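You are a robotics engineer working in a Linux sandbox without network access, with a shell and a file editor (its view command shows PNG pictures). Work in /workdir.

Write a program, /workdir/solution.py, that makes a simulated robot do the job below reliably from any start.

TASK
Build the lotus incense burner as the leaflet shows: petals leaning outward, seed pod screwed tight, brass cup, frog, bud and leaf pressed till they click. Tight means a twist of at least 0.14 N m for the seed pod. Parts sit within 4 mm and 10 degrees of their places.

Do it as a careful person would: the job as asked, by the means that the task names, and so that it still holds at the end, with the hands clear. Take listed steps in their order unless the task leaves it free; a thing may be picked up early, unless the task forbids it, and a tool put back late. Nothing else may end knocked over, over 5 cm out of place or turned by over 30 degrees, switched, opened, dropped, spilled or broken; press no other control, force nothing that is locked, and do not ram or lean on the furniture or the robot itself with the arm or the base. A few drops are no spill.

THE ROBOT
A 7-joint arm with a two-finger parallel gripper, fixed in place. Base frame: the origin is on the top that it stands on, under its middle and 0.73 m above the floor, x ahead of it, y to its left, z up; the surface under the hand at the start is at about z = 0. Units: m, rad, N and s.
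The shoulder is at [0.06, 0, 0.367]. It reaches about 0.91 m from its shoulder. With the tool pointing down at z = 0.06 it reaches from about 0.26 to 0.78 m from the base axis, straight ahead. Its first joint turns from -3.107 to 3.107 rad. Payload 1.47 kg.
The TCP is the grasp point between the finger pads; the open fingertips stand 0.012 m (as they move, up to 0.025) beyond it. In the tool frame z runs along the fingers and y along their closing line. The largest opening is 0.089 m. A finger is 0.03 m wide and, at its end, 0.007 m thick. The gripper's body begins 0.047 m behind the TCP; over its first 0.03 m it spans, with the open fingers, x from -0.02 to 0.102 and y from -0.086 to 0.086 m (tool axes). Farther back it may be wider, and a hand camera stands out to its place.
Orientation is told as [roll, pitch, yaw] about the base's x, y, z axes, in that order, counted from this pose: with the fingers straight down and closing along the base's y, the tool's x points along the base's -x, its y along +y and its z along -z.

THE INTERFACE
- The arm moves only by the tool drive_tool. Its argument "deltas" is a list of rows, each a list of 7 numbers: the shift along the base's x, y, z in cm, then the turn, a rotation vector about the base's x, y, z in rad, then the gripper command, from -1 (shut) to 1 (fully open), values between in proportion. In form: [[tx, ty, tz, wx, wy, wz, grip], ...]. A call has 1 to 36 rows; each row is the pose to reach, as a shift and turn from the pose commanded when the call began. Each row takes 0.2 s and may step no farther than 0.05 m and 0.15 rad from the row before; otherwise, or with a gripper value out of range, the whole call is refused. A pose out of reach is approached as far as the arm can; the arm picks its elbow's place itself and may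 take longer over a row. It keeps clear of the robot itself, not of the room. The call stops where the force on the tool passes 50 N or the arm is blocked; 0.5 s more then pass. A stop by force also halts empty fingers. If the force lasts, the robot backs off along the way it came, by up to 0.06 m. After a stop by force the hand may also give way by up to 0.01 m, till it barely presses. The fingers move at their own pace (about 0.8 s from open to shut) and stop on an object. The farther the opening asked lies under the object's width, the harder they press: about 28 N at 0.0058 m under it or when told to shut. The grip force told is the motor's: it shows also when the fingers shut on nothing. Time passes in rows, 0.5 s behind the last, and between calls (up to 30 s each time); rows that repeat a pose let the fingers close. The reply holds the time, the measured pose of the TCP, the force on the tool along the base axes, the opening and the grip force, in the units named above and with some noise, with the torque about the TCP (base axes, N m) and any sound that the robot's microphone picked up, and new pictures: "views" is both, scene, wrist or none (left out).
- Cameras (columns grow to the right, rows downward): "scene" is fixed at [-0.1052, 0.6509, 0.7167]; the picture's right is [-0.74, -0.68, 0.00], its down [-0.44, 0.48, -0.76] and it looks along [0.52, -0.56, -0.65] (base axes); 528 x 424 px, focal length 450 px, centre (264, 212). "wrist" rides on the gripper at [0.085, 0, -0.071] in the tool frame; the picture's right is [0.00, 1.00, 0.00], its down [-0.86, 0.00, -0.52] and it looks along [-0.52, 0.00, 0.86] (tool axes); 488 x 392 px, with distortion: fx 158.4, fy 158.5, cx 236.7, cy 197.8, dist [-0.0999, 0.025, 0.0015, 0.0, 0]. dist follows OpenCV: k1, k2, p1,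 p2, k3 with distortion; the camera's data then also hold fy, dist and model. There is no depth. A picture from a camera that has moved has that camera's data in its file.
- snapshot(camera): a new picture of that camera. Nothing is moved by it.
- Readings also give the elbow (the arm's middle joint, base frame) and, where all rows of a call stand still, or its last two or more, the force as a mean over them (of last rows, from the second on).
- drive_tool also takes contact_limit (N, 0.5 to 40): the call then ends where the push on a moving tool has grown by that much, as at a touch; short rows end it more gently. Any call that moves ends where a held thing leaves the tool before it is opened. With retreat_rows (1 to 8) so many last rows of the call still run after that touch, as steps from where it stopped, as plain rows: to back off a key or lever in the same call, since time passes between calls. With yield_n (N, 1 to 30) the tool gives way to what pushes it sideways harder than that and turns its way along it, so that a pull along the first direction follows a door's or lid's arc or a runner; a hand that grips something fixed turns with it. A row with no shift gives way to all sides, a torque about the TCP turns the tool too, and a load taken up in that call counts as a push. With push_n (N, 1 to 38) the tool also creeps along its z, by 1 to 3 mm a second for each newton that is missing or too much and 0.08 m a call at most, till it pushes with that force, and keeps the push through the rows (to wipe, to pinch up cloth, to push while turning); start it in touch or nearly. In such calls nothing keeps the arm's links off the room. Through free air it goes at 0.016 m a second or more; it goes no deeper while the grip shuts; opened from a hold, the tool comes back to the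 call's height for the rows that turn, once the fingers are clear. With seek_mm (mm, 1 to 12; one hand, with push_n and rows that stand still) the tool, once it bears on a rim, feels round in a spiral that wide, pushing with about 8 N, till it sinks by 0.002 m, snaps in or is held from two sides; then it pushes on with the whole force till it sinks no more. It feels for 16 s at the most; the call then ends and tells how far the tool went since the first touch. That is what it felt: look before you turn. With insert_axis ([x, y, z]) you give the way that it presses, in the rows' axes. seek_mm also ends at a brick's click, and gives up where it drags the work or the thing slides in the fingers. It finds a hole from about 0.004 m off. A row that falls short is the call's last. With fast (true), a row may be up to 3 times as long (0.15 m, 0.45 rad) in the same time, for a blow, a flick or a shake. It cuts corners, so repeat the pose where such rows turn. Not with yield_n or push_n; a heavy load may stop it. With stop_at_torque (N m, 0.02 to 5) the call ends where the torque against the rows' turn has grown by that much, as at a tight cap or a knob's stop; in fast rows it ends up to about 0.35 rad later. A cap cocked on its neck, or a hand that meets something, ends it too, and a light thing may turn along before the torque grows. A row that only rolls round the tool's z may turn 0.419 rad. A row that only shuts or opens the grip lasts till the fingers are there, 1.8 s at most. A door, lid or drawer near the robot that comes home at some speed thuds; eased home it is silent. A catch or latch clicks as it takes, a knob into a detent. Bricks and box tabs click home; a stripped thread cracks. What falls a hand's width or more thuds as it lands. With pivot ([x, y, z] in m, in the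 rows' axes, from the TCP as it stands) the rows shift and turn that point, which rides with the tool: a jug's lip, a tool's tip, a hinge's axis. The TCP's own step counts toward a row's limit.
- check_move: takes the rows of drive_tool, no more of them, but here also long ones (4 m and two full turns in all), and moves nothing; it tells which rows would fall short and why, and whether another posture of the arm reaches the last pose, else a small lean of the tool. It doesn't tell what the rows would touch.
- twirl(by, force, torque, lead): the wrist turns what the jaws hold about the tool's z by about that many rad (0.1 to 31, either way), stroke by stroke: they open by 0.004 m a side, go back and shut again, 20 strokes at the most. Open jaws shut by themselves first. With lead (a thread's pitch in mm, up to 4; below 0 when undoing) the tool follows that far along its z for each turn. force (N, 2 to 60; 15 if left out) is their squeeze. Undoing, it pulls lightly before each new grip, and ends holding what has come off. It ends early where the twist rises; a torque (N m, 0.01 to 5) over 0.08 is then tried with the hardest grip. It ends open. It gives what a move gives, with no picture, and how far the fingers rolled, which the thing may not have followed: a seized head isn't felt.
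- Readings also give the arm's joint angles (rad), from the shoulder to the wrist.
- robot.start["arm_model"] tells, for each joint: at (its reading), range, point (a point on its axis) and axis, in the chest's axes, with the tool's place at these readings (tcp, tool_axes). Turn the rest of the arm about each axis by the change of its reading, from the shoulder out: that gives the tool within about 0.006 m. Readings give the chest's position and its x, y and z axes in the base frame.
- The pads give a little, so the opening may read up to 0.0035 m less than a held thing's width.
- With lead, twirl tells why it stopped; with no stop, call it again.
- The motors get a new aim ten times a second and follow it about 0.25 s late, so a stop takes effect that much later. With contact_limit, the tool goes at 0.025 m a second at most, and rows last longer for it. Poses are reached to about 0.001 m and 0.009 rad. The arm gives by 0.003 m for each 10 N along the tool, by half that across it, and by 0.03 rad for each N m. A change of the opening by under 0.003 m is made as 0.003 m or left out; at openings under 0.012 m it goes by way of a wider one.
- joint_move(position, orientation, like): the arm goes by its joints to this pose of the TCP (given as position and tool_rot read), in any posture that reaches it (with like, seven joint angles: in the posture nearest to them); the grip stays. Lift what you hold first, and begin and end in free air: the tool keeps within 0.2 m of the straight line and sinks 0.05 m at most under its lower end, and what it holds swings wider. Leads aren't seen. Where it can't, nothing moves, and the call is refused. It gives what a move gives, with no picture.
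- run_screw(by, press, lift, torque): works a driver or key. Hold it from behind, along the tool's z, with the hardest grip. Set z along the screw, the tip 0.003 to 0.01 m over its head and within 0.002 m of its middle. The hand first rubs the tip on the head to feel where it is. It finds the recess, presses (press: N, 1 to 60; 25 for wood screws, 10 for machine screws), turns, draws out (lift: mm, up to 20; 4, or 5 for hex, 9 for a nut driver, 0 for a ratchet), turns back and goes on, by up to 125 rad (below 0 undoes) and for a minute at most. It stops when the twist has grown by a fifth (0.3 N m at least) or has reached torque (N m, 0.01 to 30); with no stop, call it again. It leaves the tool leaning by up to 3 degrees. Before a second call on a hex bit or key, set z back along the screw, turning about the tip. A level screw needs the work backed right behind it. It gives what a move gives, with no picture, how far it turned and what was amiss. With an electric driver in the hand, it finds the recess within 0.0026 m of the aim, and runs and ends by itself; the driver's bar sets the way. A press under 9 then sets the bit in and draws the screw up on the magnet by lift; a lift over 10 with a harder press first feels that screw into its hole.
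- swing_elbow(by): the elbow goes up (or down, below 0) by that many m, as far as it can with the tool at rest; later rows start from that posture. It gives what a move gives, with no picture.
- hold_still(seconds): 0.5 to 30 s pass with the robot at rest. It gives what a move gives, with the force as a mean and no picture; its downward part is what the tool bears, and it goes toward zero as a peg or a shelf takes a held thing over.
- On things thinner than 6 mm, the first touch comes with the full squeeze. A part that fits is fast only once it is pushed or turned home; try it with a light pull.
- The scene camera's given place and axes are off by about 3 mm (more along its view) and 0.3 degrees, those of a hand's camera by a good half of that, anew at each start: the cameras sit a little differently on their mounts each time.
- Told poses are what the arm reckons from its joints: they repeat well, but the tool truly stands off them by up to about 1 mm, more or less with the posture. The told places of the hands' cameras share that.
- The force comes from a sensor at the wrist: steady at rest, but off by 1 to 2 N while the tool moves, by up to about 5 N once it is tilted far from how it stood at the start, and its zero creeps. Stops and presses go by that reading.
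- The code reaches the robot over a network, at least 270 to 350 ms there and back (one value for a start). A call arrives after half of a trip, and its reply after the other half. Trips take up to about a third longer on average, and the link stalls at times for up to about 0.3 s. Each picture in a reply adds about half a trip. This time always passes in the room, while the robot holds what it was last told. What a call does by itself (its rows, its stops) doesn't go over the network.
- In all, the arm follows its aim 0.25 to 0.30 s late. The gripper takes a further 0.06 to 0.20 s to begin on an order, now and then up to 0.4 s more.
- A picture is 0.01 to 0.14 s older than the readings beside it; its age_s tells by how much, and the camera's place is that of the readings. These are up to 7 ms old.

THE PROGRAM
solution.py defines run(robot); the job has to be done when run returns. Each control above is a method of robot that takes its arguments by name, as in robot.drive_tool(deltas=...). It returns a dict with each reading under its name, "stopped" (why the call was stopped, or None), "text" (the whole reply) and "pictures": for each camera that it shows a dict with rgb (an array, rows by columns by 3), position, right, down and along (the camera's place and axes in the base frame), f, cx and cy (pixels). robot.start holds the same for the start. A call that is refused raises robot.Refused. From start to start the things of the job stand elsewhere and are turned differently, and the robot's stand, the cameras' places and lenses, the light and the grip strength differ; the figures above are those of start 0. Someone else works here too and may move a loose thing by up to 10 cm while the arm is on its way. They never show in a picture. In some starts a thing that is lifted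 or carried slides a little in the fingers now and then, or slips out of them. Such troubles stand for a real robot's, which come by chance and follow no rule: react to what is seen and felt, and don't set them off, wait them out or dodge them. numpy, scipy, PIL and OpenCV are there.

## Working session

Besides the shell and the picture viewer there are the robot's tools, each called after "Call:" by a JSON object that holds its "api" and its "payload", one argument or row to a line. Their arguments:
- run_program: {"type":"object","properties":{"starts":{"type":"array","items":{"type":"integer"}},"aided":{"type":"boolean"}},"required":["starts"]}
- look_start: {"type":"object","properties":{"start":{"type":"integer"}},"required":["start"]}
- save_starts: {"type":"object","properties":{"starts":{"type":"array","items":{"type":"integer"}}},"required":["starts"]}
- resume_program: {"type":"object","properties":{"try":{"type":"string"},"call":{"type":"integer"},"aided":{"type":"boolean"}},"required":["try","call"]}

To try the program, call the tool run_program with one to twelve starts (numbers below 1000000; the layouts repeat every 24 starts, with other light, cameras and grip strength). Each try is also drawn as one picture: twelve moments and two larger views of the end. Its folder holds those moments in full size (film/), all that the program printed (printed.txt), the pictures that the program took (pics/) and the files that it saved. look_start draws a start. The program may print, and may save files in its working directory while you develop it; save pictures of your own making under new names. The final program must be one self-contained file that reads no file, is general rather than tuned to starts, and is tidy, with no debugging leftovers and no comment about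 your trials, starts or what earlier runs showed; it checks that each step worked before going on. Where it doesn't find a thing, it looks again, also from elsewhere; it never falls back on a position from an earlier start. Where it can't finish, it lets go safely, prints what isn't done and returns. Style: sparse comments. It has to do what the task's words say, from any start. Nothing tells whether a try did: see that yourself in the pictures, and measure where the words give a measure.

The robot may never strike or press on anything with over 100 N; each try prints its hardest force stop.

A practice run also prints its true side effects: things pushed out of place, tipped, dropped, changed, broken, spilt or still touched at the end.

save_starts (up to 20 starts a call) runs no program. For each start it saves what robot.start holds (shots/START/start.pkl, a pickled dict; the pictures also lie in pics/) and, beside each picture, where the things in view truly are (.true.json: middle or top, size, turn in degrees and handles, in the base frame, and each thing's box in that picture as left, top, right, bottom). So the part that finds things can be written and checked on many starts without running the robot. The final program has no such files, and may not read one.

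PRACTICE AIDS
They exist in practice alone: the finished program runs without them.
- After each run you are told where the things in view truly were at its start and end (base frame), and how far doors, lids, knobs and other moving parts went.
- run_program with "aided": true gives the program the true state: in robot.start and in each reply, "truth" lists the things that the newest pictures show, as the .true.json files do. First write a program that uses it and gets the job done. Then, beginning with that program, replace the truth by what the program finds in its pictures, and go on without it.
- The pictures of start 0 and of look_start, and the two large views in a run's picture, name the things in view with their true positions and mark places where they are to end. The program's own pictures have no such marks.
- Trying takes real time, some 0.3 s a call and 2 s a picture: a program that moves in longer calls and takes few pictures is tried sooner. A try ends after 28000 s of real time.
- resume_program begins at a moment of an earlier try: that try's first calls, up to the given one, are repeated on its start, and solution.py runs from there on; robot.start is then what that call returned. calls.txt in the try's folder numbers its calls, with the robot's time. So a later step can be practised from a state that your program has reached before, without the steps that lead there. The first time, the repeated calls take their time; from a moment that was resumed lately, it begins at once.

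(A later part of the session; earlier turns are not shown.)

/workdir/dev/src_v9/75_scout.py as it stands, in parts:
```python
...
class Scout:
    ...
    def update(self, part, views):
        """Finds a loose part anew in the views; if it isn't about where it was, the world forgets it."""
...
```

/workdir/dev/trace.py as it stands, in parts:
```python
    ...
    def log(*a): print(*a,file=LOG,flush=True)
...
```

```bash
cd /workdir; export OMP_NUM_THREADS=1; echo 88; sed -n '/^#41 /,/^#100/p' runs/036_start88/log.txt | cut -c1-90 | head -36; echo 94; sed -n '/held #175/,/#213 c/p' runs/036_start94/log.txt | cut -c1-90 | head -24;  sed -n '/held #290/,/#328 c/p' runs/036_start94/log.txt | cut -c1-90 | head -14; cat dev/obs.py; python dev/obs.py 036/94 175 176 179 182 215 218 290 291 294 297 407 411
```

```text
88
#41 c131 t413 brass cup 412,-34,-1 t3 y124 m0.80 v2
  plan 0.8 dish 318,185,76 t0 y-13 lean 10 8 pad -0,-0,23  out 0s
  held #44 w17.7 s0.75 -0.7,0.1,21.9 0,2,-1
   #45 h80.4 -0.1,-0.4 r -4.2,-0.2 s73 f94/198 F -0,0,0 
   #46 h29.0 -0.3,0.9 r -0.1,0.1 s71 f90/221 F -0,0,0 
   #47 h10.0 0.1,-0.6 r -0.4,0.2 s70 f89/225 F -1,0,0 
! #48 c149 advance the brass cup slid in the fingers
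  replan -0.6 dish 318,185,77 t0 y-13 lean None 14 pad -5,0,26  out 0s
   #50 h80.2 0.6,0.2 r 0.4,0.0 s77 f95/195 F -0,-0,1 
   #51 h28.2 -0.5,0.6 r -0.3,0.5 s72 f94/222 F -0,-0,1 
   #52 h10.9 -0.2,0.3 r 0.2,-0.3 s71 f93/229 F -0,-0,1 
   #53 h4.2 0.2,-0.7 r -0.1,-0.5 s77 f91/231 F -0,-0,1 L3
   #54 h4.2 0.2,-0.7 r -0.1,-0.6 s77 f91/231 F 0,-0,1 L5
   #55 h4.2 0.1,1.0 r 0.4,0.5 s81 f92/232 F 1,-2,4 L9
  seated #58 s0.45 m0.56/0.73 0.8,-0.3,5.3 r 3.0,6.3,0.1
#59 c169 t488 brass cup 322,188,82 t49 y-72 m0.73 v2
  plan 7.1 dish 318,185,77 t0 y-13 lean 26 23 pad -8,0,23  in 6s
  held #62 w18.0 s0.36 -7.8,0.7,22.5 3,1,2
   #63 h80.6 -0.9,-0.3 r -4.5,-1.8 s51 f94/161 F -0,0,1 
   #64 h32.2 4.1,-1.6 r 17.8,-15.8 s51 f91/187 F -1,0,1 
   #65 h10.6 -0.1,0.4 r 0.4,-0.1 s74 f98/136 F -1,0,2 
   #66 h8.8 0.2,-1.2 r -0.1,-0.4 s75 f98/143 F -0,0,2 L3
   #67 h10.8 -0.1,-1.0 r -0.1,-0.4 s73 f98/144 F -1,0,2 
   #68 h9.1 -0.1,0.6 r -0.0,0.5 s71 f98/138 F -1,0,2 L3
   #69 h11.2 -0.4,0.6 r 0.0,0.5 s72 f98/137 F -1,0,2 
   #70 h8.8 -0.2,0.1 r -0.4,-0.2 s79 f98/136 F -1,0,2 L3
   #71 h10.7 -0.3,0.2 r -0.3,-0.2 s77 f98/135 F -1,0,2 
   #72 h7.2 2.5,-0.6 r 0.4,-0.0 s77 f98/143 F -1,0,2 L3
   #73 h6.4 2.8,-1.1 r -0.1,0.3 s77 f98/148 F -0,-2,3 L5
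   #74 h6.8 2.6,-0.8 r 0.5,-0.3 s75 f98/146 F -0,-2,4 L5
   #75 h8.8 1.5,-0.2 r 0.3,-0.0 s79 f98/142 F -1,0,2 
   #76 h7.2 2.6,-0.5 r 0.3,0.1 s77 f98/145 F -1,0,2 L3
   #77 h6.9 2.8,-0.7 r 0.3,0.0 s76 f98/146 F -1,0,2 L5
   #78 h9.2 2.4,-0.3 r 0.0,0.6 s76 f98/140 F -1,1,2 
   #79 h7.6 1.5,-0.7 r -0.3,-0.3 s76 f98/143 F -1,0,2 L3
   #80 h9.5 1.3,-0.7 r -0.3,-0.3 s79 f98/142 F -1,1,2 
94
  held #175 w45.2 s0.75 -1.5,0.7,12.6 1,2,-1
  refused 550,-95,379 > 247,-100,225 q 87,-77,-96,274,235,-96,-249
  refused 550,-95,379 > 428,-167,316 q 65,-55,-70,263,182,-52,-249
   #176 h79.5 1.9,-2.8 r -1.2,1.2,0.8 s78 f87/140 F 0,0,-0 
   #177 h35.8 -0.2,-0.0 r -0.1,0.3,-0.2 s78 f90/110 F 0,0,-0 
   #178 h16.2 0.2,-0.0 r 0.1,-0.3,-0.3 s77 f90/92 F 0,0,-0 
   #179 h10.6 0.4,-0.1 r 0.1,-0.2,0.2 s78 f86/91 F -1,0,0 L3
   #180 h10.4 0.6,0.0 r 0.1,-0.1,0.3 s74 f84/92 F -0,-0,1 L5
   #181 h16.3 0.6,-0.3 r 0.1,-0.2,0.2 s80 f89/93 F 0,1,-0 
   #182 h13.0 -1.1,0.5 r -0.2,0.3,0.2 s76 f88/91 F 0,0,-0 L3
   #183 h15.6 -0.7,0.0 r -0.1,0.4,0.2 s78 f89/94 F 0,0,-0 
   #184 h12.6 -0.5,-0.1 r 0.1,0.0,-0.3 s78 f88/95 F 0,0,-0 L3
   #185 h12.2 -0.3,0.5 r 0.1,0.1,-0.3 s81 f87/95 F 0,0,0 L5
   #186 h15.8 -0.2,0.2 r 0.1,0.2,-0.4 s83 f88/90 F 1,0,-0 
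   #187 h9.5 1.9,0.6 r -0.0,-0.0,0.3 s76 f86/89 F -0,0,1 L3
   #188 h9.3 1.9,0.4 r 0.0,-0.1,0.5 s78 f86/89 F 0,0,0 L5
   #189 h16.3 0.8,0.1 r 0.2,-0.3,0.3 s80 f89/93 F 0,0,-0 
   #190 h9.6 1.9,0.2 r -0.0,0.2,0.0 s77 f84/90 F 0,0,-0 L3
   #191 h9.2 2.2,0.1 r -0.0,0.2,-0.0 s79 f85/87 F -1,1,4 L5
   #192 h16.4 1.5,0.1 r -0.0,0.2,-0.0 s84 f89/86 F 0,0,-0 
   #193 h11.6 0.7,0.3 r -0.0,0.1,-0.6 s85 f85/92 F 0,0,-0 L3
   #194 h11.0 0.6,0.3 r -0.0,0.2,-0.7 s84 f85/90 F 0,1,-0 L5
   #195 h16.4 0.3,0.3 r -0.0,0.2,-0.6 s88 f89/91 F 0,0,-0 
   #196 h10.3 1.4,-0.5 r 0.2,-0.1,1.1 s87 f86/89 F 0,0,0 L3
  held #290 w45.2 s0.71 -6.6,0.4,18.8 -1,1,0
   #291 h80.9 0.7,1.3 r 0.8,-0.4,-0.3 s87 f89/103 F 1,-0,-1 
   #292 h34.9 0.3,0.8 r 0.2,-1.1,-0.3 s90 f86/89 F 1,0,-1 
   #293 h17.6 0.4,0.1 r -0.1,0.2,-0.1 s81 f85/86 F 1,0,-1 
   #294 h9.8 0.3,-0.8 r 0.2,0.4,0.3 s87 f84/83 F 2,0,-0 L3
   #295 h9.8 0.3,-0.8 r 0.2,0.3,0.4 s92 f84/82 F 1,0,-0 L5
   #296 h16.1 -0.7,-0.3 r 0.2,0.1,0.4 s79 f90/81 F 1,0,-1 
   #297 h9.5 0.4,-0.3 r -0.3,0.5,-0.1 s87 f83/85 F 1,-0,-0 L3
   #298 h9.4 0.5,-0.4 r -0.2,0.5,-0.2 s88 f85/84 F 1,0,-0 L5
   #299 h16.1 -0.3,0.0 r -0.2,0.4,-0.0 s84 f86/82 F 1,0,-1 
   #300 h9.5 0.5,-0.2 r 0.2,-0.0,-0.2 s90 f87/84 F 1,-0,-1 L3
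   #301 h9.4 0.5,-0.2 r 0.2,0.0,-0.3 s91 f85/82 F 1,-0,-1 L5
   #302 h16.0 0.5,-0.1 r 0.2,0.0,-0.1 s82 f87/82 F 1,-0,-1 
   #303 h9.8 0.6,0.0 r 0.2,-0.1,0.8 s87 f87/82 F 0,0,-1 L3
exec(open('dev/env.py').read())
# usage: obs.py RUN n.. : zoom on the held part with its fitted outline (red) and the site's opening (cyan)
ims=[]
for a in sys.argv[1:]:
    if not a.isdigit(): d=glob.glob('runs/'+a.replace('/','_start'))[0]; O=pickle.load(open(d+'/obs.pkl','rb')); continue
    n=int(a); r=load(f'{d}/{n:03d}.rec'); L=Lens(); L.light,L.correction=r['light'],r['corr']; v=view(d,n,L)
    name,T,S=O[n][:3]; sh=BYNAME[name].shape; P=sh.outline(v,T)[0][::2]; w=.008 if 'white' in name else .006
    im=overlay(v,[(v.pixels(put(T,P)),(255,0,0)),(v.pixels(put(S,lattice((-.003,.003),(-w,w),[0]))),(0,255,255))],int(os.environ.get('N',240)),int(os.environ.get('PAD',22))); cv2.putText(im,a,(2,12),0,.45,(255,255,0),1); ims.append(im)
show(ims,min(len(ims),int(os.environ.get('C',6))))Traceback (most recent call last):
  File "/workdir/dev/obs.py", line 7, in <module>
    name,T,S=O[n][:3]; sh=BYNAME[name].shape; P=sh.outline(v,T)[0][::2]; w=.008 if 'white' in name else .006
             ~^^^
KeyError: 175
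```

View /workdir/view/a.png

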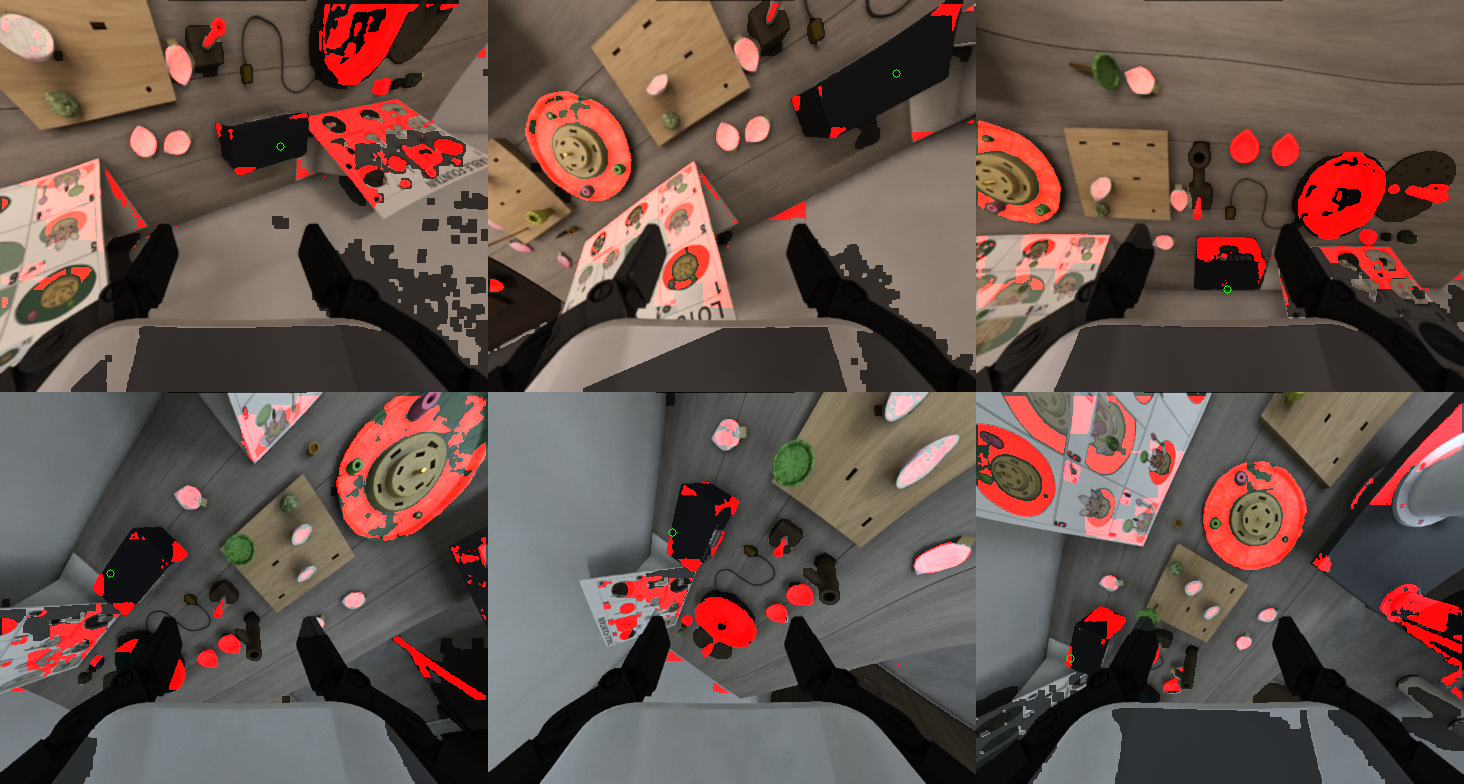

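```bash
cd /workdir; export OMP_NUM_THREADS=1; sed -n '/^#172\|^#171\|^#170/,/held #175/p' runs/036_start94/log.txt | cut -c1-100;  sed -n '/#213 c/,/#253 c/p' runs/036_start94/log.txt | grep "L[35]" | cut -c1-70 | head -12; sed -n '/#303 h/,/#328 c/p' runs/036_start94/log.txt | grep "L[35]" | cut -c1-70; N=300 C=5 python dev/obs.py 036/94 176 179 187 191 218 291 294 300 334 415 036/88 47 53 55 65 66
```

```text
#172 c475 t1083 white petal 467,40,21 t1 y-45 m0.88 v2
  plan -0.4 dish 268,-103,27 t0 y173 lean 7 6 pad 0,0,13  in 0s
  held #175 w45.2 s0.75 -1.5,0.7,12.6 1,2,-1
   #218 h11.2 -0.3,-0.1 r 0.2,-0.0,-0.0 s46 f90/75 F 0,-0,-0 L3
   #219 h11.3 -0.4,-0.0 r 0.3,-0.3,-0.1 s46 f90/75 F 0,-0,-1 L5
   #221 h11.1 0.4,0.5 r 0.2,-0.2,0.4 s47 f94/72 F 1,-0,-1 L3
   #222 h11.0 0.3,0.5 r 0.2,-0.2,0.5 s45 f94/72 F 0,-0,-0 L5
   #224 h11.3 0.1,0.0 r -0.1,0.2,-0.2 s48 f89/72 F 1,-0,-1 L3
   #225 h11.2 -0.2,0.1 r -0.0,0.3,-0.2 s49 f90/71 F 1,-0,-1 L5
   #227 h8.2 2.8,0.4 r 0.1,-0.6,0.3 s45 f93/59 F 1,0,-1 L3
   #228 h8.0 2.9,0.6 r 0.1,-0.6,0.2 s46 f94/60 F 1,0,-1 L5
   #230 h11.0 0.8,-0.1 r -0.3,-0.0,-0.4 s44 f93/63 F 1,0,-1 L3
   #231 h10.8 0.9,-0.3 r -0.3,-0.1,-0.4 s48 f92/66 F 0,-0,-0 L5
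   #233 h8.1 3.0,0.4 r 0.3,-0.7,-0.0 s44 f94/55 F 0,0,-1 L3
   #234 h8.2 2.9,0.2 r 0.2,-0.6,0.2 s49 f95/60 F 0,0,-1 L5
   #303 h9.8 0.6,0.0 r 0.2,-0.1,0.8 s87 f87/82 F 0,0,-1 L3
   #304 h9.8 0.6,-0.0 r 0.1,-0.1,0.8 s88 f86/84 F 1,0,-1 L5
   #306 h9.7 0.7,-0.2 r -0.5,-0.3,0.3 s94 f85/84 F 1,-0,-0 L3
   #307 h9.7 0.8,-0.2 r -0.5,-0.4,0.3 s89 f86/80 F 1,0,-0 L5
   #309 h9.2 0.8,-0.5 r 0.2,-0.1,-0.2 s90 f85/84 F 2,0,-1 L3
   #310 h9.4 0.8,-0.4 r 0.2,-0.1,-0.2 s91 f84/84 F 2,0,-1 L5
   #312 h9.5 0.8,-0.4 r 0.2,-0.2,0.3 s88 f85/82 F 1,0,-0 L3
   #313 h9.5 0.8,-0.3 r 0.2,-0.1,0.3 s87 f85/83 F 1,0,-0 L5
   #315 h10.2 0.9,0.0 r -0.4,0.1,2.7 s91 f82/89 F 0,0,0 L3
   #316 h10.1 1.1,0.1 r -0.4,0.0,2.7 s89 f81/89 F 1,0,-0 L5
   #318 h9.2 1.1,-0.2 r 0.3,-0.4,0.0 s91 f85/83 F 1,-0,-0 L3
   #319 h9.2 1.2,-0.2 r 0.3,-0.4,0.0 s90 f85/82 F 1,-0,-0 L5
   #321 h9.8 1.2,-1.0 r -0.3,-0.3,1.7 s89 f83/85 F 1,0,-0 L3
   #322 h9.7 1.2,-1.0 r -0.2,-0.3,1.6 s88 f84/84 F 0,0,-0 L5
   #324 h11.6 2.1,3.6 r -0.1,0.0,-0.2 s87 f82/87 F 1,0,-0 L3
   #326 h8.9 1.7,-0.3 r -0.0,-1.3,-0.0 s89 f82/83 F 2,1,-0 L3
   #327 h8.8 1.7,-0.2 r 0.0,-1.4,-0.1 s89 f79/84 F 2,0,-0 L5
```

View /workdir/view/a.png

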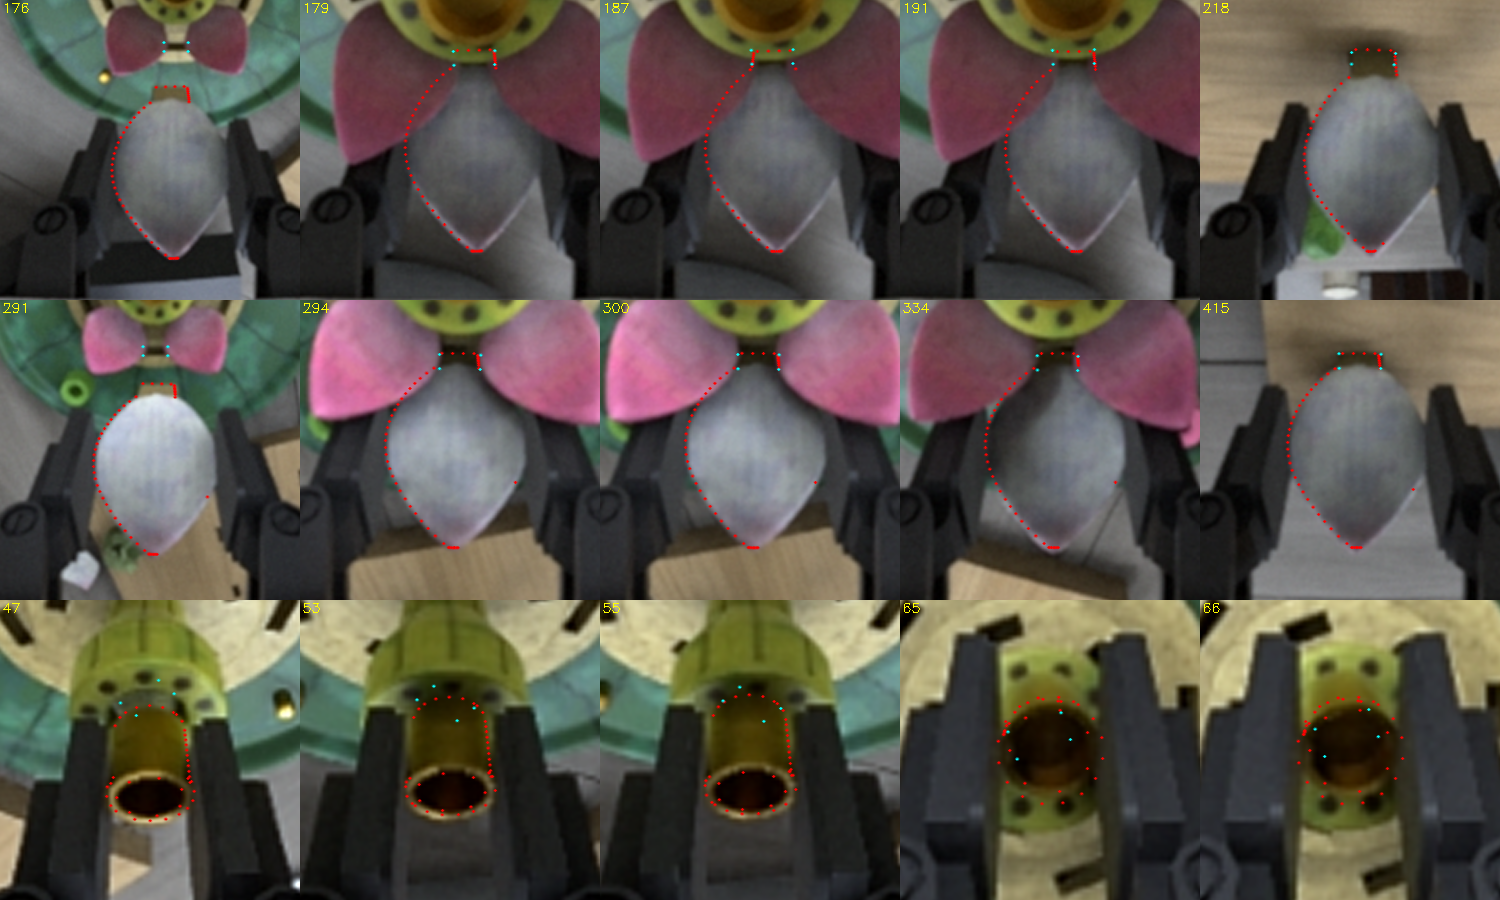

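```bash
cd /workdir; export OMP_NUM_THREADS=1; cat dev/t_yaw.py; cat > dev/pecks.py <<'E'
import sys,re,glob
# per insertion: kind, site, held line, number of pecks, first stall, last
for d in sys.argv[1:]:
  for f in sorted(glob.glob('/workdir/runs/'+d.replace('/','_start')+'*/log.txt')):
    out=[]; cur=None; kind=''
    for l in open(f):
        m=re.match(r'#\d+ c\d+ t\d+ (\w+)',l)
        if m: kind=m[1][:2]
        m=re.match(r'  (re)?plan \S+ (\w+)',l)
        if m: cur=[kind+m[2][0].upper(),0,'']; out.append(cur)
        if 'L3' in l and l.startswith('   #') and cur: cur[1]+=1
        if l.startswith('!') and cur and 'advance' in l and cur[1]: cur[2]='!'; cur=None
    print(f.split('/')[-2][4:].replace('start',''),' '.join(f'{a}{b}{c}' for a,b,c in out if b))
E
python dev/pecks.py 036
```

```text
import glob,re,sys
rows=[]
for f in sorted(sum((glob.glob(f'runs/{r}_start*/log.txt') for r in sys.argv[1:]),[])):
    cur=None
    for l in open(f):
        m=re.match(r'#(\d+) c\d+ t\d+ (\w+) petal \S+ t(\d+)',l)
        if m: kind,tilt=m[2],int(m[3])
        elif l.startswith('#'): kind=None
        m=re.match(r'  held #(\d+) w(\S+) s(\S+)',l)
        if m and kind: cur=dict(s=f[5:8]+'/'+f.split('start')[1][:-8],n=m[1],kind=kind,tilt=tilt,sup=m[3],obs=[]); rows.append(cur); continue
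        m=re.match(r'   #\d+ h(\S+) (\S+),(\S+) r (\S+),(\S+),(\S+) s(\d+).*?(L\d)?\s*$',l)
        if m and cur: cur['obs'].append([float(x) for x in m.groups()[:7]]+[m[8]])
        elif l.startswith(('!','  seated','#')): cur=None
for r in rows:
    o=r['obs']; p=[x for x in o if x[7]=='L3']
    if not p: continue
    r['p']=len(p); r['in']=o[-1][0]<3.5
    if len(p)>3 or abs(o[0][5])>2.5:
        best=min(p,key=lambda x:x[0]); print(r['s'],r['n'],r['kind'],'t',r['tilt'],r['sup'],'first y,roll,yaw',o[0][2],o[0][3],o[0][5],'pecks',len(p),'best h,x,y,roll,yaw',*best[:4],best[5],'IN' if r['in'] else '')
import collections
for k in('pink','white'):
    for ly in(0,1): print(k,ly,sorted(collections.Counter(r['p'] for r in rows if 'p' in r and r['kind']==k and (r['tilt']>10)==ly).items()))
103 seD1 brD1 piR3 piD1 piR1 piD1 piR1 piD1 piR1 piD1 piR1 piD1 whD2 whD1 whR1 whD1 whR1 whD1 whR1 whD1 frD1 buD1 leD2 inD1
104 seD1 brD2 piD4! piR1 piD1 piR1 piD1 piR1 piD1 piR1 piD1 piR1 piD1 whD12! whD12! whR1 whD1 whR10 whD1 whD1 whR1 whD1! whR1 whD1 frD1 buD2 leD1 inD1
105 seD1 brD1 piR1 piD1 piR10 piD1 piR2 piD1 piR1 piD1 piR1 piD1 whD12! whD12! whR3 whD1 whR1 whD6! whR1 whD1 whR1 whD1 whD3 whR1 whD1
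109 seD1 brD1 piD1 piR1 piD1 piR5 piD1 piR1 piD1 piR1 piD1 whD1 whD4! whD1 whR1 whD2 whR1 whD1 whD6 frD1 buD2 leD2! inD1
88 seD1! brD1 brD12! brD1 piD1 piR1 piD1 piR2 piD1 piR1 piR2 piD1 piD1 whD1 whD1 whR1 whD1 whR1 whD1 whR1 whD1 frD1 frD1 buD1 leD1 inD1
89 seD1 brD2 piR1 piD1 piR1 piD1 piR1 piD1 piR2 piD1 piR1 piD1 whD1 whR1 whD2 whR1 whD1 whR1 whD1 whR1 whD1 frD1 buD2 leD3 inD1
90 seD1 brD1 piD1 piR1 piD1 piR1 piD1 piR1 piD1 piR3 piD1 whD1 whR1 whD1 whR1 whD1 whR1 whD1! whR1
91 seD1 brD1 piR1 piD1 piR2 piD1 piR3 piD1 piR1 piD1 piR7 piR1 piD1 whD1 whD1 whR1 whD1! whR1 whD1 whR1 whD1 frD1 buD1 leD2 inD3
92 seD1 brD1! brD1! brD1! brD1! brD1! brD1!
93 seD1 brD1 piD1 piR1 piD1 piR1 piD1 piR1 piD1 piR1 piD1 whR1 whD1 whR1 whD1 whD1
94 seD1 brD2 piD1 piR1 piD1 piR1 piD1 piR1 piD1 piR1 piD1 whD12! whR12! whR1 whD1 whD12! whD12! whR1 whD1 whR5! whR4! whR1 whD1 whR1 whD3 whR1 whD1 frD1 buD2 leD12! leD2 inD1
95 seD1 brD1 piD4 piD1 piR1 piD1 piR11 piD1 piR12! piR12! piR2 piD1 whR12 whD1 whR1 whD1 whD1 whR1 whD1 whR1 whD1 frD1 buD1 leD1 inD1
```

```bash
cd /workdir; export OMP_NUM_THREADS=1; for s in 104 105; do echo == $s; awk '/white petal/{f=1} f' runs/036_start$s/log.txt | grep -v "refused\|grow" | awk '!/^   #/ || /L3/ || /h(79|80|81)/' | head -40 | cut -c1-80; done
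```

```text
== 104
#210 c570 t1261 white petal 304,358,21 t1 y0 m0.87 v2
  plan -0.2 dish 281,93,27 t0 y-146 lean 7 6 pad -0,0,13  in 0s
  held #213 w45.1 s0.79 -0.4,0.2,13.3 -1,2,0
   #214 h79.8 -0.8,1.0 r 1.1,1.5,-0.3 s79 f89/138 F 1,1,-1 
   #217 h12.4 -0.4,0.5 r 0.2,0.1,-0.1 s65 f84/92 F 1,1,-1 L3
   #220 h12.5 0.0,0.3 r -0.3,0.1,0.4 s64 f86/86 F 1,1,-0 L3
   #223 h11.9 -0.6,-0.5 r 0.1,0.0,-0.0 s69 f85/87 F 0,1,-0 L3
   #227 h12.0 0.5,-0.5 r -0.3,0.2,0.9 s69 f84/84 F 1,1,-0 L3
   #231 h11.6 1.6,0.7 r 0.2,0.1,-0.9 s67 f84/82 F 1,0,-0 L3
   #234 h10.5 0.7,-0.1 r -0.0,-0.3,-1.8 s75 f89/74 F 1,1,-0 L3
   #237 h10.2 1.6,-0.3 r -0.1,0.2,-0.8 s73 f92/77 F 1,1,-0 L3
   #240 h10.3 1.4,-0.1 r 0.3,0.2,-0.3 s71 f90/76 F 1,1,-0 L3
   #243 h10.2 1.0,-0.1 r -0.1,0.1,2.6 s63 f90/73 F 1,1,-0 L3
   #246 h13.9 1.1,-0.3 r -0.1,-0.0,-3.1 s84 f87/89 F 1,1,-0 L3
   #248 h13.9 0.5,0.7 r 0.0,-0.0,2.1 s81 f83/85 F 1,1,-0 L3
   #250 h13.9 1.4,-0.2 r 0.0,-0.0,2.1 s81 f84/87 F 1,1,-0 L3
! #251 c638 advance the white petal does not go in
  replan 1.2 dish 365,117,28 t0 y-2 lean None 3 pad -1,-0,13  in 3s
   #253 h80.2 0.2,0.6 r -0.3,0.2,0.4 s80 f88/141 F 1,0,-0 
   #256 h12.1 -0.7,0.5 r 0.0,-0.0,0.2 s78 f93/62 F 1,1,-0 L3
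   #259 h13.8 1.0,-0.1 r -0.0,0.1,0.1 s85 f91/67 F 1,1,-0 L3
   #261 h11.9 -0.2,-0.3 r -0.0,0.0,0.6 s76 f94/62 F 1,1,-1 L3
   #264 h11.7 -0.0,0.2 r 0.3,-0.3,-0.4 s67 f93/56 F 1,1,-0 L3
   #267 h11.1 0.2,-0.1 r -0.4,-0.4,-3.1 s74 f90/62 F 1,1,-0 L3
   #270 h10.8 0.5,0.0 r 0.2,0.0,-2.6 s58 f86/60 F 1,1,-0 L3
   #273 h11.6 0.6,0.3 r 0.2,0.3,1.8 s65 f94/65 F 1,1,-1 L3
   #276 h11.0 1.3,0.1 r -0.0,-0.4,-1.8 s73 f89/59 F 1,1,-1 L3
   #279 h10.5 1.9,-0.3 r -0.2,-0.1,-1.8 s74 f88/62 F 2,2,0 L3
   #282 h11.9 1.2,-1.2 r 0.2,0.5,-1.4 s56 f96/54 F 1,1,-0 L3
   #285 h10.6 2.5,0.5 r 0.1,-0.0,-0.4 s55 f95/51 F 1,1,-1 L3
   #288 h8.8 1.0,0.9 r 0.3,0.2,-8.8 s76 f88/66 F 1,1,-0 L3
! #291 c699 advance the white petal does not go in
  replan 5.6 spot 233,387,33 t40 y-40 lean None 24 pad -1,2,14  in 4s
#298 c717 t1547 white petal 233,387,30 t50 y-38 m0.88 v2
#300 c722 t1556 white petal 478,507,10 t50 y-73 m0.91 v2
  plan 2.8 rack 303,432,20 t0 y-180 lean 14 36 pad 4,-0,18  out 2s
  held #303 w44.9 s0.80 3.7,-0.1,17.7 0,1,1
   #304 h79.3 0.2,0.1 r 0.5,1.0,-0.1 s83 f96/206 F 1,1,-1 
   #307 h1.0 0.2,0.1 r -0.2,-0.3,-0.0 s79 f96/229 F 1,0,0 L3
  seated #310 s0.89 m0.58/0.59 0.7,0.2,1.3 r -0.4,2.4,0.0
== 105
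#223 c601 t1312 white petal 254,332,22 t1 y-0 m0.85 v2
  plan -0.4 dish 234,73,27 t0 y136 lean 7 6 pad 0,-0,13  in 0s
  held #226 w45.2 s0.86 -0.6,0.3,13.6 0,3,-0
   #227 h79.6 -0.2,-0.4 r -0.9,1.6,0.6 s79 f90/136 F 0,0,-0 
   #230 h14.3 0.3,-0.3 r 0.2,0.1,-0.0 s72 f84/89 F -0,0,-0 L3
   #232 h13.1 -1.2,-0.1 r -0.3,-0.0,0.9 s78 f87/92 F -1,-0,0 L3
   #235 h11.9 -1.4,0.6 r 0.4,0.1,-0.3 s83 f87/93 F -0,0,-0 L3
   #238 h12.2 -1.0,0.4 r -0.1,-0.0,-2.5 s79 f86/88 F -0,0,0 L3
   #241 h13.8 0.3,0.2 r -0.1,-0.0,-0.1 s80 f86/92 F -0,-0,-0 L3
   #244 h11.6 -1.0,0.4 r -0.1,-0.0,-0.1 s83 f87/89 F -0,-0,0 L3
   #247 h11.7 -0.9,0.6 r 0.4,0.1,-0.6 s86 f88/93 F -0,-0,-0 L3
   #250 h12.5 -1.3,-0.6 r -0.1,-0.0,1.8 s79 f85/93 F 0,-0,-0 L3
   #253 h11.8 -0.7,0.7 r -0.1,-0.0,-1.3 s79 f86/91 F -0,-0,-0 L3
   #256 h11.2 -0.5,0.5 r 0.1,0.1,1.2 s80 f86/84 F -1,-0,-0 L3
   #259 h12.2 -0.7,-0.5 r 0.0,-0.1,-0.7 s83 f88/90 F -0,-0,-0 L3
   #262 h11.1 -0.2,0.9 r -0.0,-0.1,-0.0 s84 f86/87 F -0,-0,0 L3
! #264 c670 advance the white petal does not go in
  replan -0.9 dish 227,21,27 t0 y-152 lean None 3 pad -1,-1,13  in 0s
   #266 h80.7 -1.8,1.4 r 0.2,0.0,-0.3 s83 f89/140 F -0,0,-0 
! #266 c678 advance the place is out of reach
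  replan 1.1 dish 226,20,26 t0 y-152 lean None 2 pad -0,-1,14  in 3s
   #268 h80.3 -0.5,0.5 r 0.1,-0.6,0.2 s79 f88/143 F 0,0,-0 
! #268 c684 advance the place is out of reach
  replan 1.9 dish 312,36,26 t0 y-8 lean None 2 pad -0,-1,14  in 3s
   #270 h79.4 -0.3,1.2 r -0.3,-0.7,0.2 s72 f90/132 F -0,0,-1 
   #273 h14.2 0.2,0.0 r 0.1,0.1,-0.2 s79 f93/75 F -1,-0,0 L3
   #275 h12.4 -1.5,0.5 r 0.1,0.1,-0.5 s83 f93/75 F -0,0,0 L3
   #278 h12.1 -0.8,0.5 r -0.0,-0.0,0.4 s83 f97/72 F 0,0,0 L3
   #281 h12.1 -0.3,0.2 r 0.1,0.1,-1.4 s80 f93/72 F -0,-0,0 L3
   #284 h11.0 0.9,-0.3 r -0.1,-0.0,0.5 s74 f94/67 F 0,-0,0 L3
   #287 h11.5 0.8,0.7 r -0.1,0.1,0.1 s80 f95/69 F -0,-0,-0 L3
   #290 h10.8 0.9,-0.3 r 0.0,-0.0,2.8 s73 f96/63 F -0,0,-0 L3
   #294 h9.2 0.8,-0.8 r 0.0,0.6,-1.1 s82 f92/67 F -0,-0,0 L3
   #297 h8.5 0.6,-0.8 r 0.1,-0.7,-0.6 s80 f94/63 F 0,0,1 L3
   #300 h11.7 -4.6,-2.0 r -0.2,10.3,-1.5 s40 f93/66 F 0,-0,-0 L3
   #302 h11.5 0.3,-1.1 r 0.0,0.1,-1.4 s93 f80/82 F -0,-0,0 L3
   #305 h11.1 1.0,-0.7 r 0.0,0.2,-1.9 s91 f91/66 F -0,-0,0 L3
! #307 c743 advance the white petal does not go in
  replan 6.6 spot 458,-270,13 t40 y-120 lean None 19 pad -2,-1,14  in 4s
#314 c765 t1623 white petal 458,-268,10 t50 y-121 m0.91 v2
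```

```bash
cd /workdir; export OMP_NUM_THREADS=1; cat > dev/grips.py <<'E'
import sys,re,glob,collections
rows=[]
for d in sys.argv[1:]:
  for f in sorted(glob.glob('/workdir/runs/'+d+'*/log.txt')):
    cur=None; seated=False
    for l in open(f):
        m=re.match(r'#\d+ c\d+ t\d+ (\w+) petal \S+ t(\d+)',l)
        if m: kind,tilt=m[1],int(m[2])
        elif l.startswith('#'): kind=None
        m=re.match(r'  plan \S+ (dish|rack).* lean (\d+) (\d+) pad (\S+),\S+,(\S+) +(in|out)',l)
        if m and kind: cur=dict(s=f.split('start')[1][:-8],kind=kind,tilt=tilt,site=m[1],take=int(m[2]),lean=int(m[3]),px=int(m[4]),pz=int(m[5]),side=m[6],p=[]); rows.append(cur)
        m=re.match(r'  held #(\d+) w(\S+) s(\S+) (\S+),(\S+),(\S+) (\S+),(\S+),(\S+)',l)
        if m and cur: cur.update(n=m[1],w=float(m[2]),sup=float(m[3]),d=(float(m[4])-cur['px'],float(m[5]),float(m[6])-cur['pz']),r=[int(x) for x in m.groups()[6:]])
        m=re.match(r'   #\d+ h(\S+) (\S+),(\S+) .*L3',l)
        if m and cur: cur['p'].append([float(x) for x in m.groups()])
        if l.startswith(('!','  seated','  replan')): cur=None
rows=[r for r in rows if r['p']]
G=collections.defaultdict(list)
for r in rows: G[r['kind'],r['site'],r['side'],r['pz'],r['lean']//10*10].append(len(r['p']))
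for k in sorted(G): print(*k,' '.join(map(str,sorted(G[k])[::-1][:14])),f'(n={len(G[k])})')
for r in rows:
    if r['kind']=='white' and r['site']=='dish' and r['pz']<=13: print(r['s'],r['n'],'lean',r['lean'],'px',r['px'],'w',r['w'],'d',[round(x,1) for x in r['d']],r['r'],'first',r['p'][0],len(r['p']))
E
python dev/grips.py 030 031 032 036
```

```text
pink dish in 14 0 1 (n=1)
pink dish in 14 20 3 2 1 1 1 1 1 1 1 1 1 (n=11)
pink dish in 17 0 1 1 1 (n=3)
pink dish in 17 10 1 1 1 1 1 1 1 1 1 (n=9)
pink dish in 17 20 1 (n=1)
pink dish in 17 30 1 (n=1)
pink dish in 19 0 1 1 (n=2)
pink dish in 19 10 1 1 1 1 1 1 (n=6)
pink dish in 19 30 1 (n=1)
pink dish in 20 0 1 1 (n=2)
pink dish in 20 10 1 1 1 (n=3)
pink dish in 20 20 1 1 1 (n=3)
pink dish in 21 10 1 1 1 1 1 1 (n=6)
pink dish in 21 20 1 (n=1)
pink dish in 21 30 1 (n=1)
pink dish out 14 0 1 1 1 1 (n=4)
pink dish out 14 10 4 1 1 (n=3)
pink dish out 14 20 1 (n=1)
pink dish out 14 30 1 (n=1)
pink dish out 17 0 12 1 1 1 1 1 (n=6)
pink dish out 17 10 4 1 1 1 1 1 1 1 1 1 1 1 1 1 (n=18)
pink dish out 19 10 1 1 1 1 1 1 1 1 1 1 1 1 1 1 (n=23)
pink dish out 20 0 1 (n=1)
pink dish out 20 10 1 1 1 1 1 1 1 1 1 1 1 1 1 1 (n=21)
pink dish out 21 0 1 1 1 1 1 (n=5)
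pink dish out 21 10 1 1 1 1 (n=4)
pink rack in 14 10 1 (n=1)
pink rack in 17 0 2 1 1 1 1 1 1 1 (n=8)
pink rack in 17 10 1 (n=1)
pink rack in 19 0 1 1 (n=2)
pink rack in 19 10 12 11 10 10 7 5 3 3 2 2 2 1 1 1 (n=26)
pink rack in 19 20 12 10 2 2 1 1 1 1 1 1 1 1 1 (n=13)
pink rack in 20 10 8 5 5 1 (n=4)
pink rack in 20 20 10 7 3 2 1 1 1 1 1 1 1 1 1 1 (n=17)
pink rack in 21 30 3 (n=1)
pink rack out 19 20 1 (n=1)
pink rack out 20 60 1 1 1 1 1 1 1 1 1 1 1 1 1 1 (n=16)
pink rack out 20 70 10 1 1 (n=3)
pink rack out 21 20 1 (n=1)
pink rack out 21 30 2 1 1 1 (n=4)
pink rack out 21 40 1 1 1 1 (n=4)
pink rack out 21 50 1 1 1 1 1 1 (n=6)
pink rack out 21 60 1 1 1 1 1 1 1 1 1 1 1 (n=11)
pink rack out 21 70 2 2 1 (n=3)
white dish in 13 0 12 12 12 12 10 2 1 1 1 1 1 1 1 1 (n=31)
white dish in 13 10 2 1 1 1 1 1 (n=6)
white dish in 16 0 5 1 (n=2)
white dish in 16 10 6 2 1 1 1 1 1 1 1 1 1 1 1 1 (n=14)
white dish in 16 20 4 2 1 1 1 (n=5)
white dish in 16 30 1 1 (n=2)
white dish in 16 40 1 1 (n=2)
white dish in 18 0 1 1 1 (n=3)
white dish in 19 0 1 1 (n=2)
white dish in 19 10 12 6 1 (n=3)
white dish in 19 40 1 (n=1)
white dish in 20 0 1 1 1 1 1 1 1 (n=7)
white dish in 20 10 12 1 1 (n=3)
white dish out 13 0 6 1 (n=2)
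white dish out 13 10 1 1 1 1 1 1 1 1 1 (n=9)
white dish out 16 0 1 1 (n=2)
white dish out 16 10 3 1 1 1 1 1 1 1 1 1 1 1 1 1 (n=19)
white dish out 18 10 1 1 1 1 1 1 (n=6)
white dish out 20 10 3 1 (n=2)
white rack in 13 0 1 (n=1)
white rack in 16 0 4 2 1 (n=3)
white rack in 18 0 1 1 1 1 (n=4)
white rack in 18 10 1 (n=1)
white rack in 18 20 1 1 (n=2)
white rack in 18 30 1 (n=1)
white rack in 19 30 6 (n=1)
white rack in 20 0 1 (n=1)
white rack in 20 10 1 1 (n=2)
white rack out 13 40 2 (n=1)
white rack out 16 40 1 1 1 1 1 1 1 (n=7)
white rack out 16 50 12 10 1 (n=3)
white rack out 18 20 1 1 (n=2)
white rack out 18 30 3 3 1 1 1 1 (n=6)
white rack out 18 40 12 2 1 1 1 1 1 1 1 1 1 (n=11)
white rack out 18 50 5 1 1 1 1 1 1 (n=7)
white rack out 18 60 1 1 1 1 1 (n=5)
white rack out 18 70 12 1 (n=2)
white rack out 19 30 1 (n=1)
white rack out 19 40 1 1 1 (n=3)
white rack out 19 70 1 1 (n=2)
white rack out 20 20 1 (n=1)
white rack out 20 40 1 1 1 (n=3)
white rack out 20 50 1 (n=1)
white rack out 20 60 1 1 1 (n=3)
white rack out 20 70 1 1 (n=2)
72 174 lean 6 px 0 w 44.7 d [-0.9, 0.1, 0.4] [2, 2, -2] first [14.2, 0.3, -0.4] 10
72 329 lean 6 px -7 w 45.2 d [0.5, 0.0, -0.4] [0, 0, 0] first [13.7, 0.1, -0.1] 6
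73 193 lean 18 px 4 w 44.8 d [0.3, 0.1, -0.4] [1, -2, -1] first [5.5, 1.2, -0.1] 1
73 218 lean 12 px 0 w 45.1 d [-0.3, -0.1, -0.2] [0, 3, 0] first [13.0, 1.6, 0.1] 2
73 291 lean 12 px -11 w 44.8 d [0.4, 0.2, -0.5] [0, -1, 1] first [0.9, -0.2, -0.2] 1
74 288 lean 12 px -11 w 45.1 d [0.1, 1.4, -0.5] [0, -1, 0] first [2.6, 0.3, -0.1] 1
75 480 lean 6 px 0 w 44.6 d [-0.7, -0.4, 0.0] [0, 2, 1] first [11.0, -0.7, 0.3] 1
76 277 lean 0 px 4 w 45.1 d [-0.3, -0.3, 0.1] [-1, 2, 0] first [1.3, -0.4, 0.2] 1
76 302 lean 12 px 0 w 44.9 d [0.2, 0.4, 0.8] [1, -1, 0] first [1.0, 0.3, -0.3] 1
76 328 lean 6 px 0 w 45.1 d [0.4, 0.3, -0.3] [0, 0, -1] first [0.1, 0.4, -0.0] 1
76 353 lean 6 px 0 w 44.9 d [1.1, 0.4, -0.6] [-1, -1, 0] first [0.2, -0.0, -1.0] 1
77 216 lean 12 px 0 w 44.8 d [-0.1, -0.0, -0.1] [1, 1, -2] first [4.6, 0.1, -0.2] 1
77 280 lean 6 px 0 w 45.1 d [0.6, 0.8, -0.1] [1, -1, -1] first [1.0, 0.3, 0.2] 1
78 195 lean 6 px 0 w 45.2 d [-1.1, -0.1, 0.4] [-1, 4, 0] first [5.1, -1.2, -0.3] 1
78 208 lean 6 px 0 w 45.2 d [-0.5, -0.1, -0.7] [0, 4, 0] first [14.0, 0.1, -0.1] 12
80 176 lean 6 px 0 w 45.1 d [-0.4, 0.2, -0.4] [0, 2, 0] first [2.2, -0.2, -0.4] 1
80 204 lean 6 px 0 w 45.1 d [-0.7, -0.5, -1.1] [0, 0, 0] first [0.7, 0.3, 0.2] 1
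83 280 lean 12 px -11 w 45.2 d [-0.2, 1.0, -0.9] [0, -2, 0] first [1.6, -1.0, -0.4] 1
83 324 lean 6 px 0 w 45.2 d [-0.4, 1.3, -1.5] [1, 4, 0] first [1.8, -0.0, 0.4] 1
84 194 lean 6 px 0 w 45.2 d [-0.3, 0.3, -0.2] [0, 2, 0] first [0.8, -0.3, 0.3] 1
86 223 lean 6 px 0 w 45.1 d [-1.4, -0.2, 0.1] [0, 3, 0] first [1.4, -0.1, -0.4] 1
87 240 lean 6 px 0 w 45.1 d [-0.3, -0.2, -0.2] [0, 2, 0] first [1.3, -0.4, 0.1] 1
87 344 lean 6 px 0 w 45.1 d [0.5, 0.3, 0.3] [1, 0, -1] first [1.9, -0.3, 0.1] 1
87 367 lean 6 px 0 w 45.1 d [-0.9, -0.6, -0.3] [0, 4, 0] first [1.4, -0.4, 0.2] 1
84 335 lean 12 px 0 w 45.2 d [-0.6, 0.0, -0.1] [0, 2, 0] first [1.3, -0.1, 0.3] 1
84 357 lean 12 px -11 w 45.2 d [0.4, 0.6, -0.1] [0, -1, 0] first [2.7, 0.5, 0.0] 1
84 382 lean 6 px 0 w 45.2 d [0.8, 0.6, 0.6] [0, 0, 0] first [0.5, 0.4, -0.1] 1
103 212 lean 6 px 0 w 45.3 d [-0.7, 0.1, -0.2] [0, 3, 0] first [14.2, 0.9, 1.3] 2
103 273 lean 6 px 0 w 44.7 d [0.1, 0.7, 0.1] [1, 0, -1] first [1.8, -0.6, 0.5] 1
103 297 lean 6 px 0 w 45.3 d [-0.5, 0.1, -0.8] [1, 3, 0] first [0.9, -0.1, -0.3] 1
104 213 lean 6 px 0 w 45.1 d [-0.4, 0.2, 0.3] [-1, 2, 0] first [12.4, -0.4, 0.5] 12
104 314 lean 6 px 0 w 45.1 d [-0.2, 0.5, -0.6] [0, 0, 0] first [1.7, 0.7, 0.0] 1
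105 226 lean 6 px 0 w 45.2 d [-0.6, 0.3, 0.6] [0, 3, 0] first [14.3, 0.3, -0.3] 12
105 337 lean 12 px -11 w 45.2 d [-0.2, 0.7, -0.1] [0, -2, 0] first [7.6, 0.5, -0.2] 1
105 398 lean 12 px 4 w 45.2 d [0.6, 0.1, 0.2] [0, -1, 0] first [0.7, 0.3, 0.2] 1
105 465 lean 12 px 11 w 45.2 d [-1.2, 0.4, 0.9] [0, 3, 0] first [2.5, -0.6, -0.1] 1
109 176 lean 6 px 0 w 45.1 d [-0.3, 1.7, -0.7] [1, 2, -1] first [1.2, -0.2, -0.6] 1
109 210 lean 6 px 0 w 45.1 d [0.5, 1.6, -0.5] [0, 0, 0] first [0.7, 0.2, -0.2] 1
88 245 lean 6 px 0 w 45.2 d [-0.6, 0.5, 0.4] [0, 1, 0] first [1.4, -0.2, 0.0] 1
88 278 lean 6 px 0 w 45.2 d [-0.9, 0.5, -0.1] [0, 4, 0] first [1.6, -0.2, -0.0] 1
88 301 lean 12 px -11 w 45.2 d [0.1, 0.4, -0.3] [0, -1, 0] first [2.6, 0.6, 0.1] 1
90 200 lean 0 px 4 w 45.1 d [-0.2, -0.4, 0.5] [0, 1, 0] first [0.5, 0.1, 0.2] 1
91 255 lean 6 px 0 w 45.1 d [-0.6, 0.1, -1.3] [0, 4, 0] first [1.2, -0.1, -0.4] 1
91 358 lean 12 px -11 w 45.1 d [0.5, 0.8, -0.8] [0, -1, 0] first [1.2, -0.7, -0.2] 1
91 380 lean 18 px 0 w 44.9 d [-0.3, 0.1, -0.5] [-1, 1, 0] first [6.3, -0.5, 0.4] 1
93 173 lean 6 px 0 w 45.1 d [-0.2, 0.5, 1.2] [0, 0, 0] first [10.4, 0.2, 0.4] 1
94 175 lean 6 px 0 w 45.2 d [-1.5, 0.7, -0.4] [1, 2, -1] first [10.6, 0.4, -0.1] 12
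95 343 lean 6 px 7 w 45.3 d [-0.3, 0.8, 0.0] [0, 2, 0] first [1.3, -0.6, 0.1] 1
```

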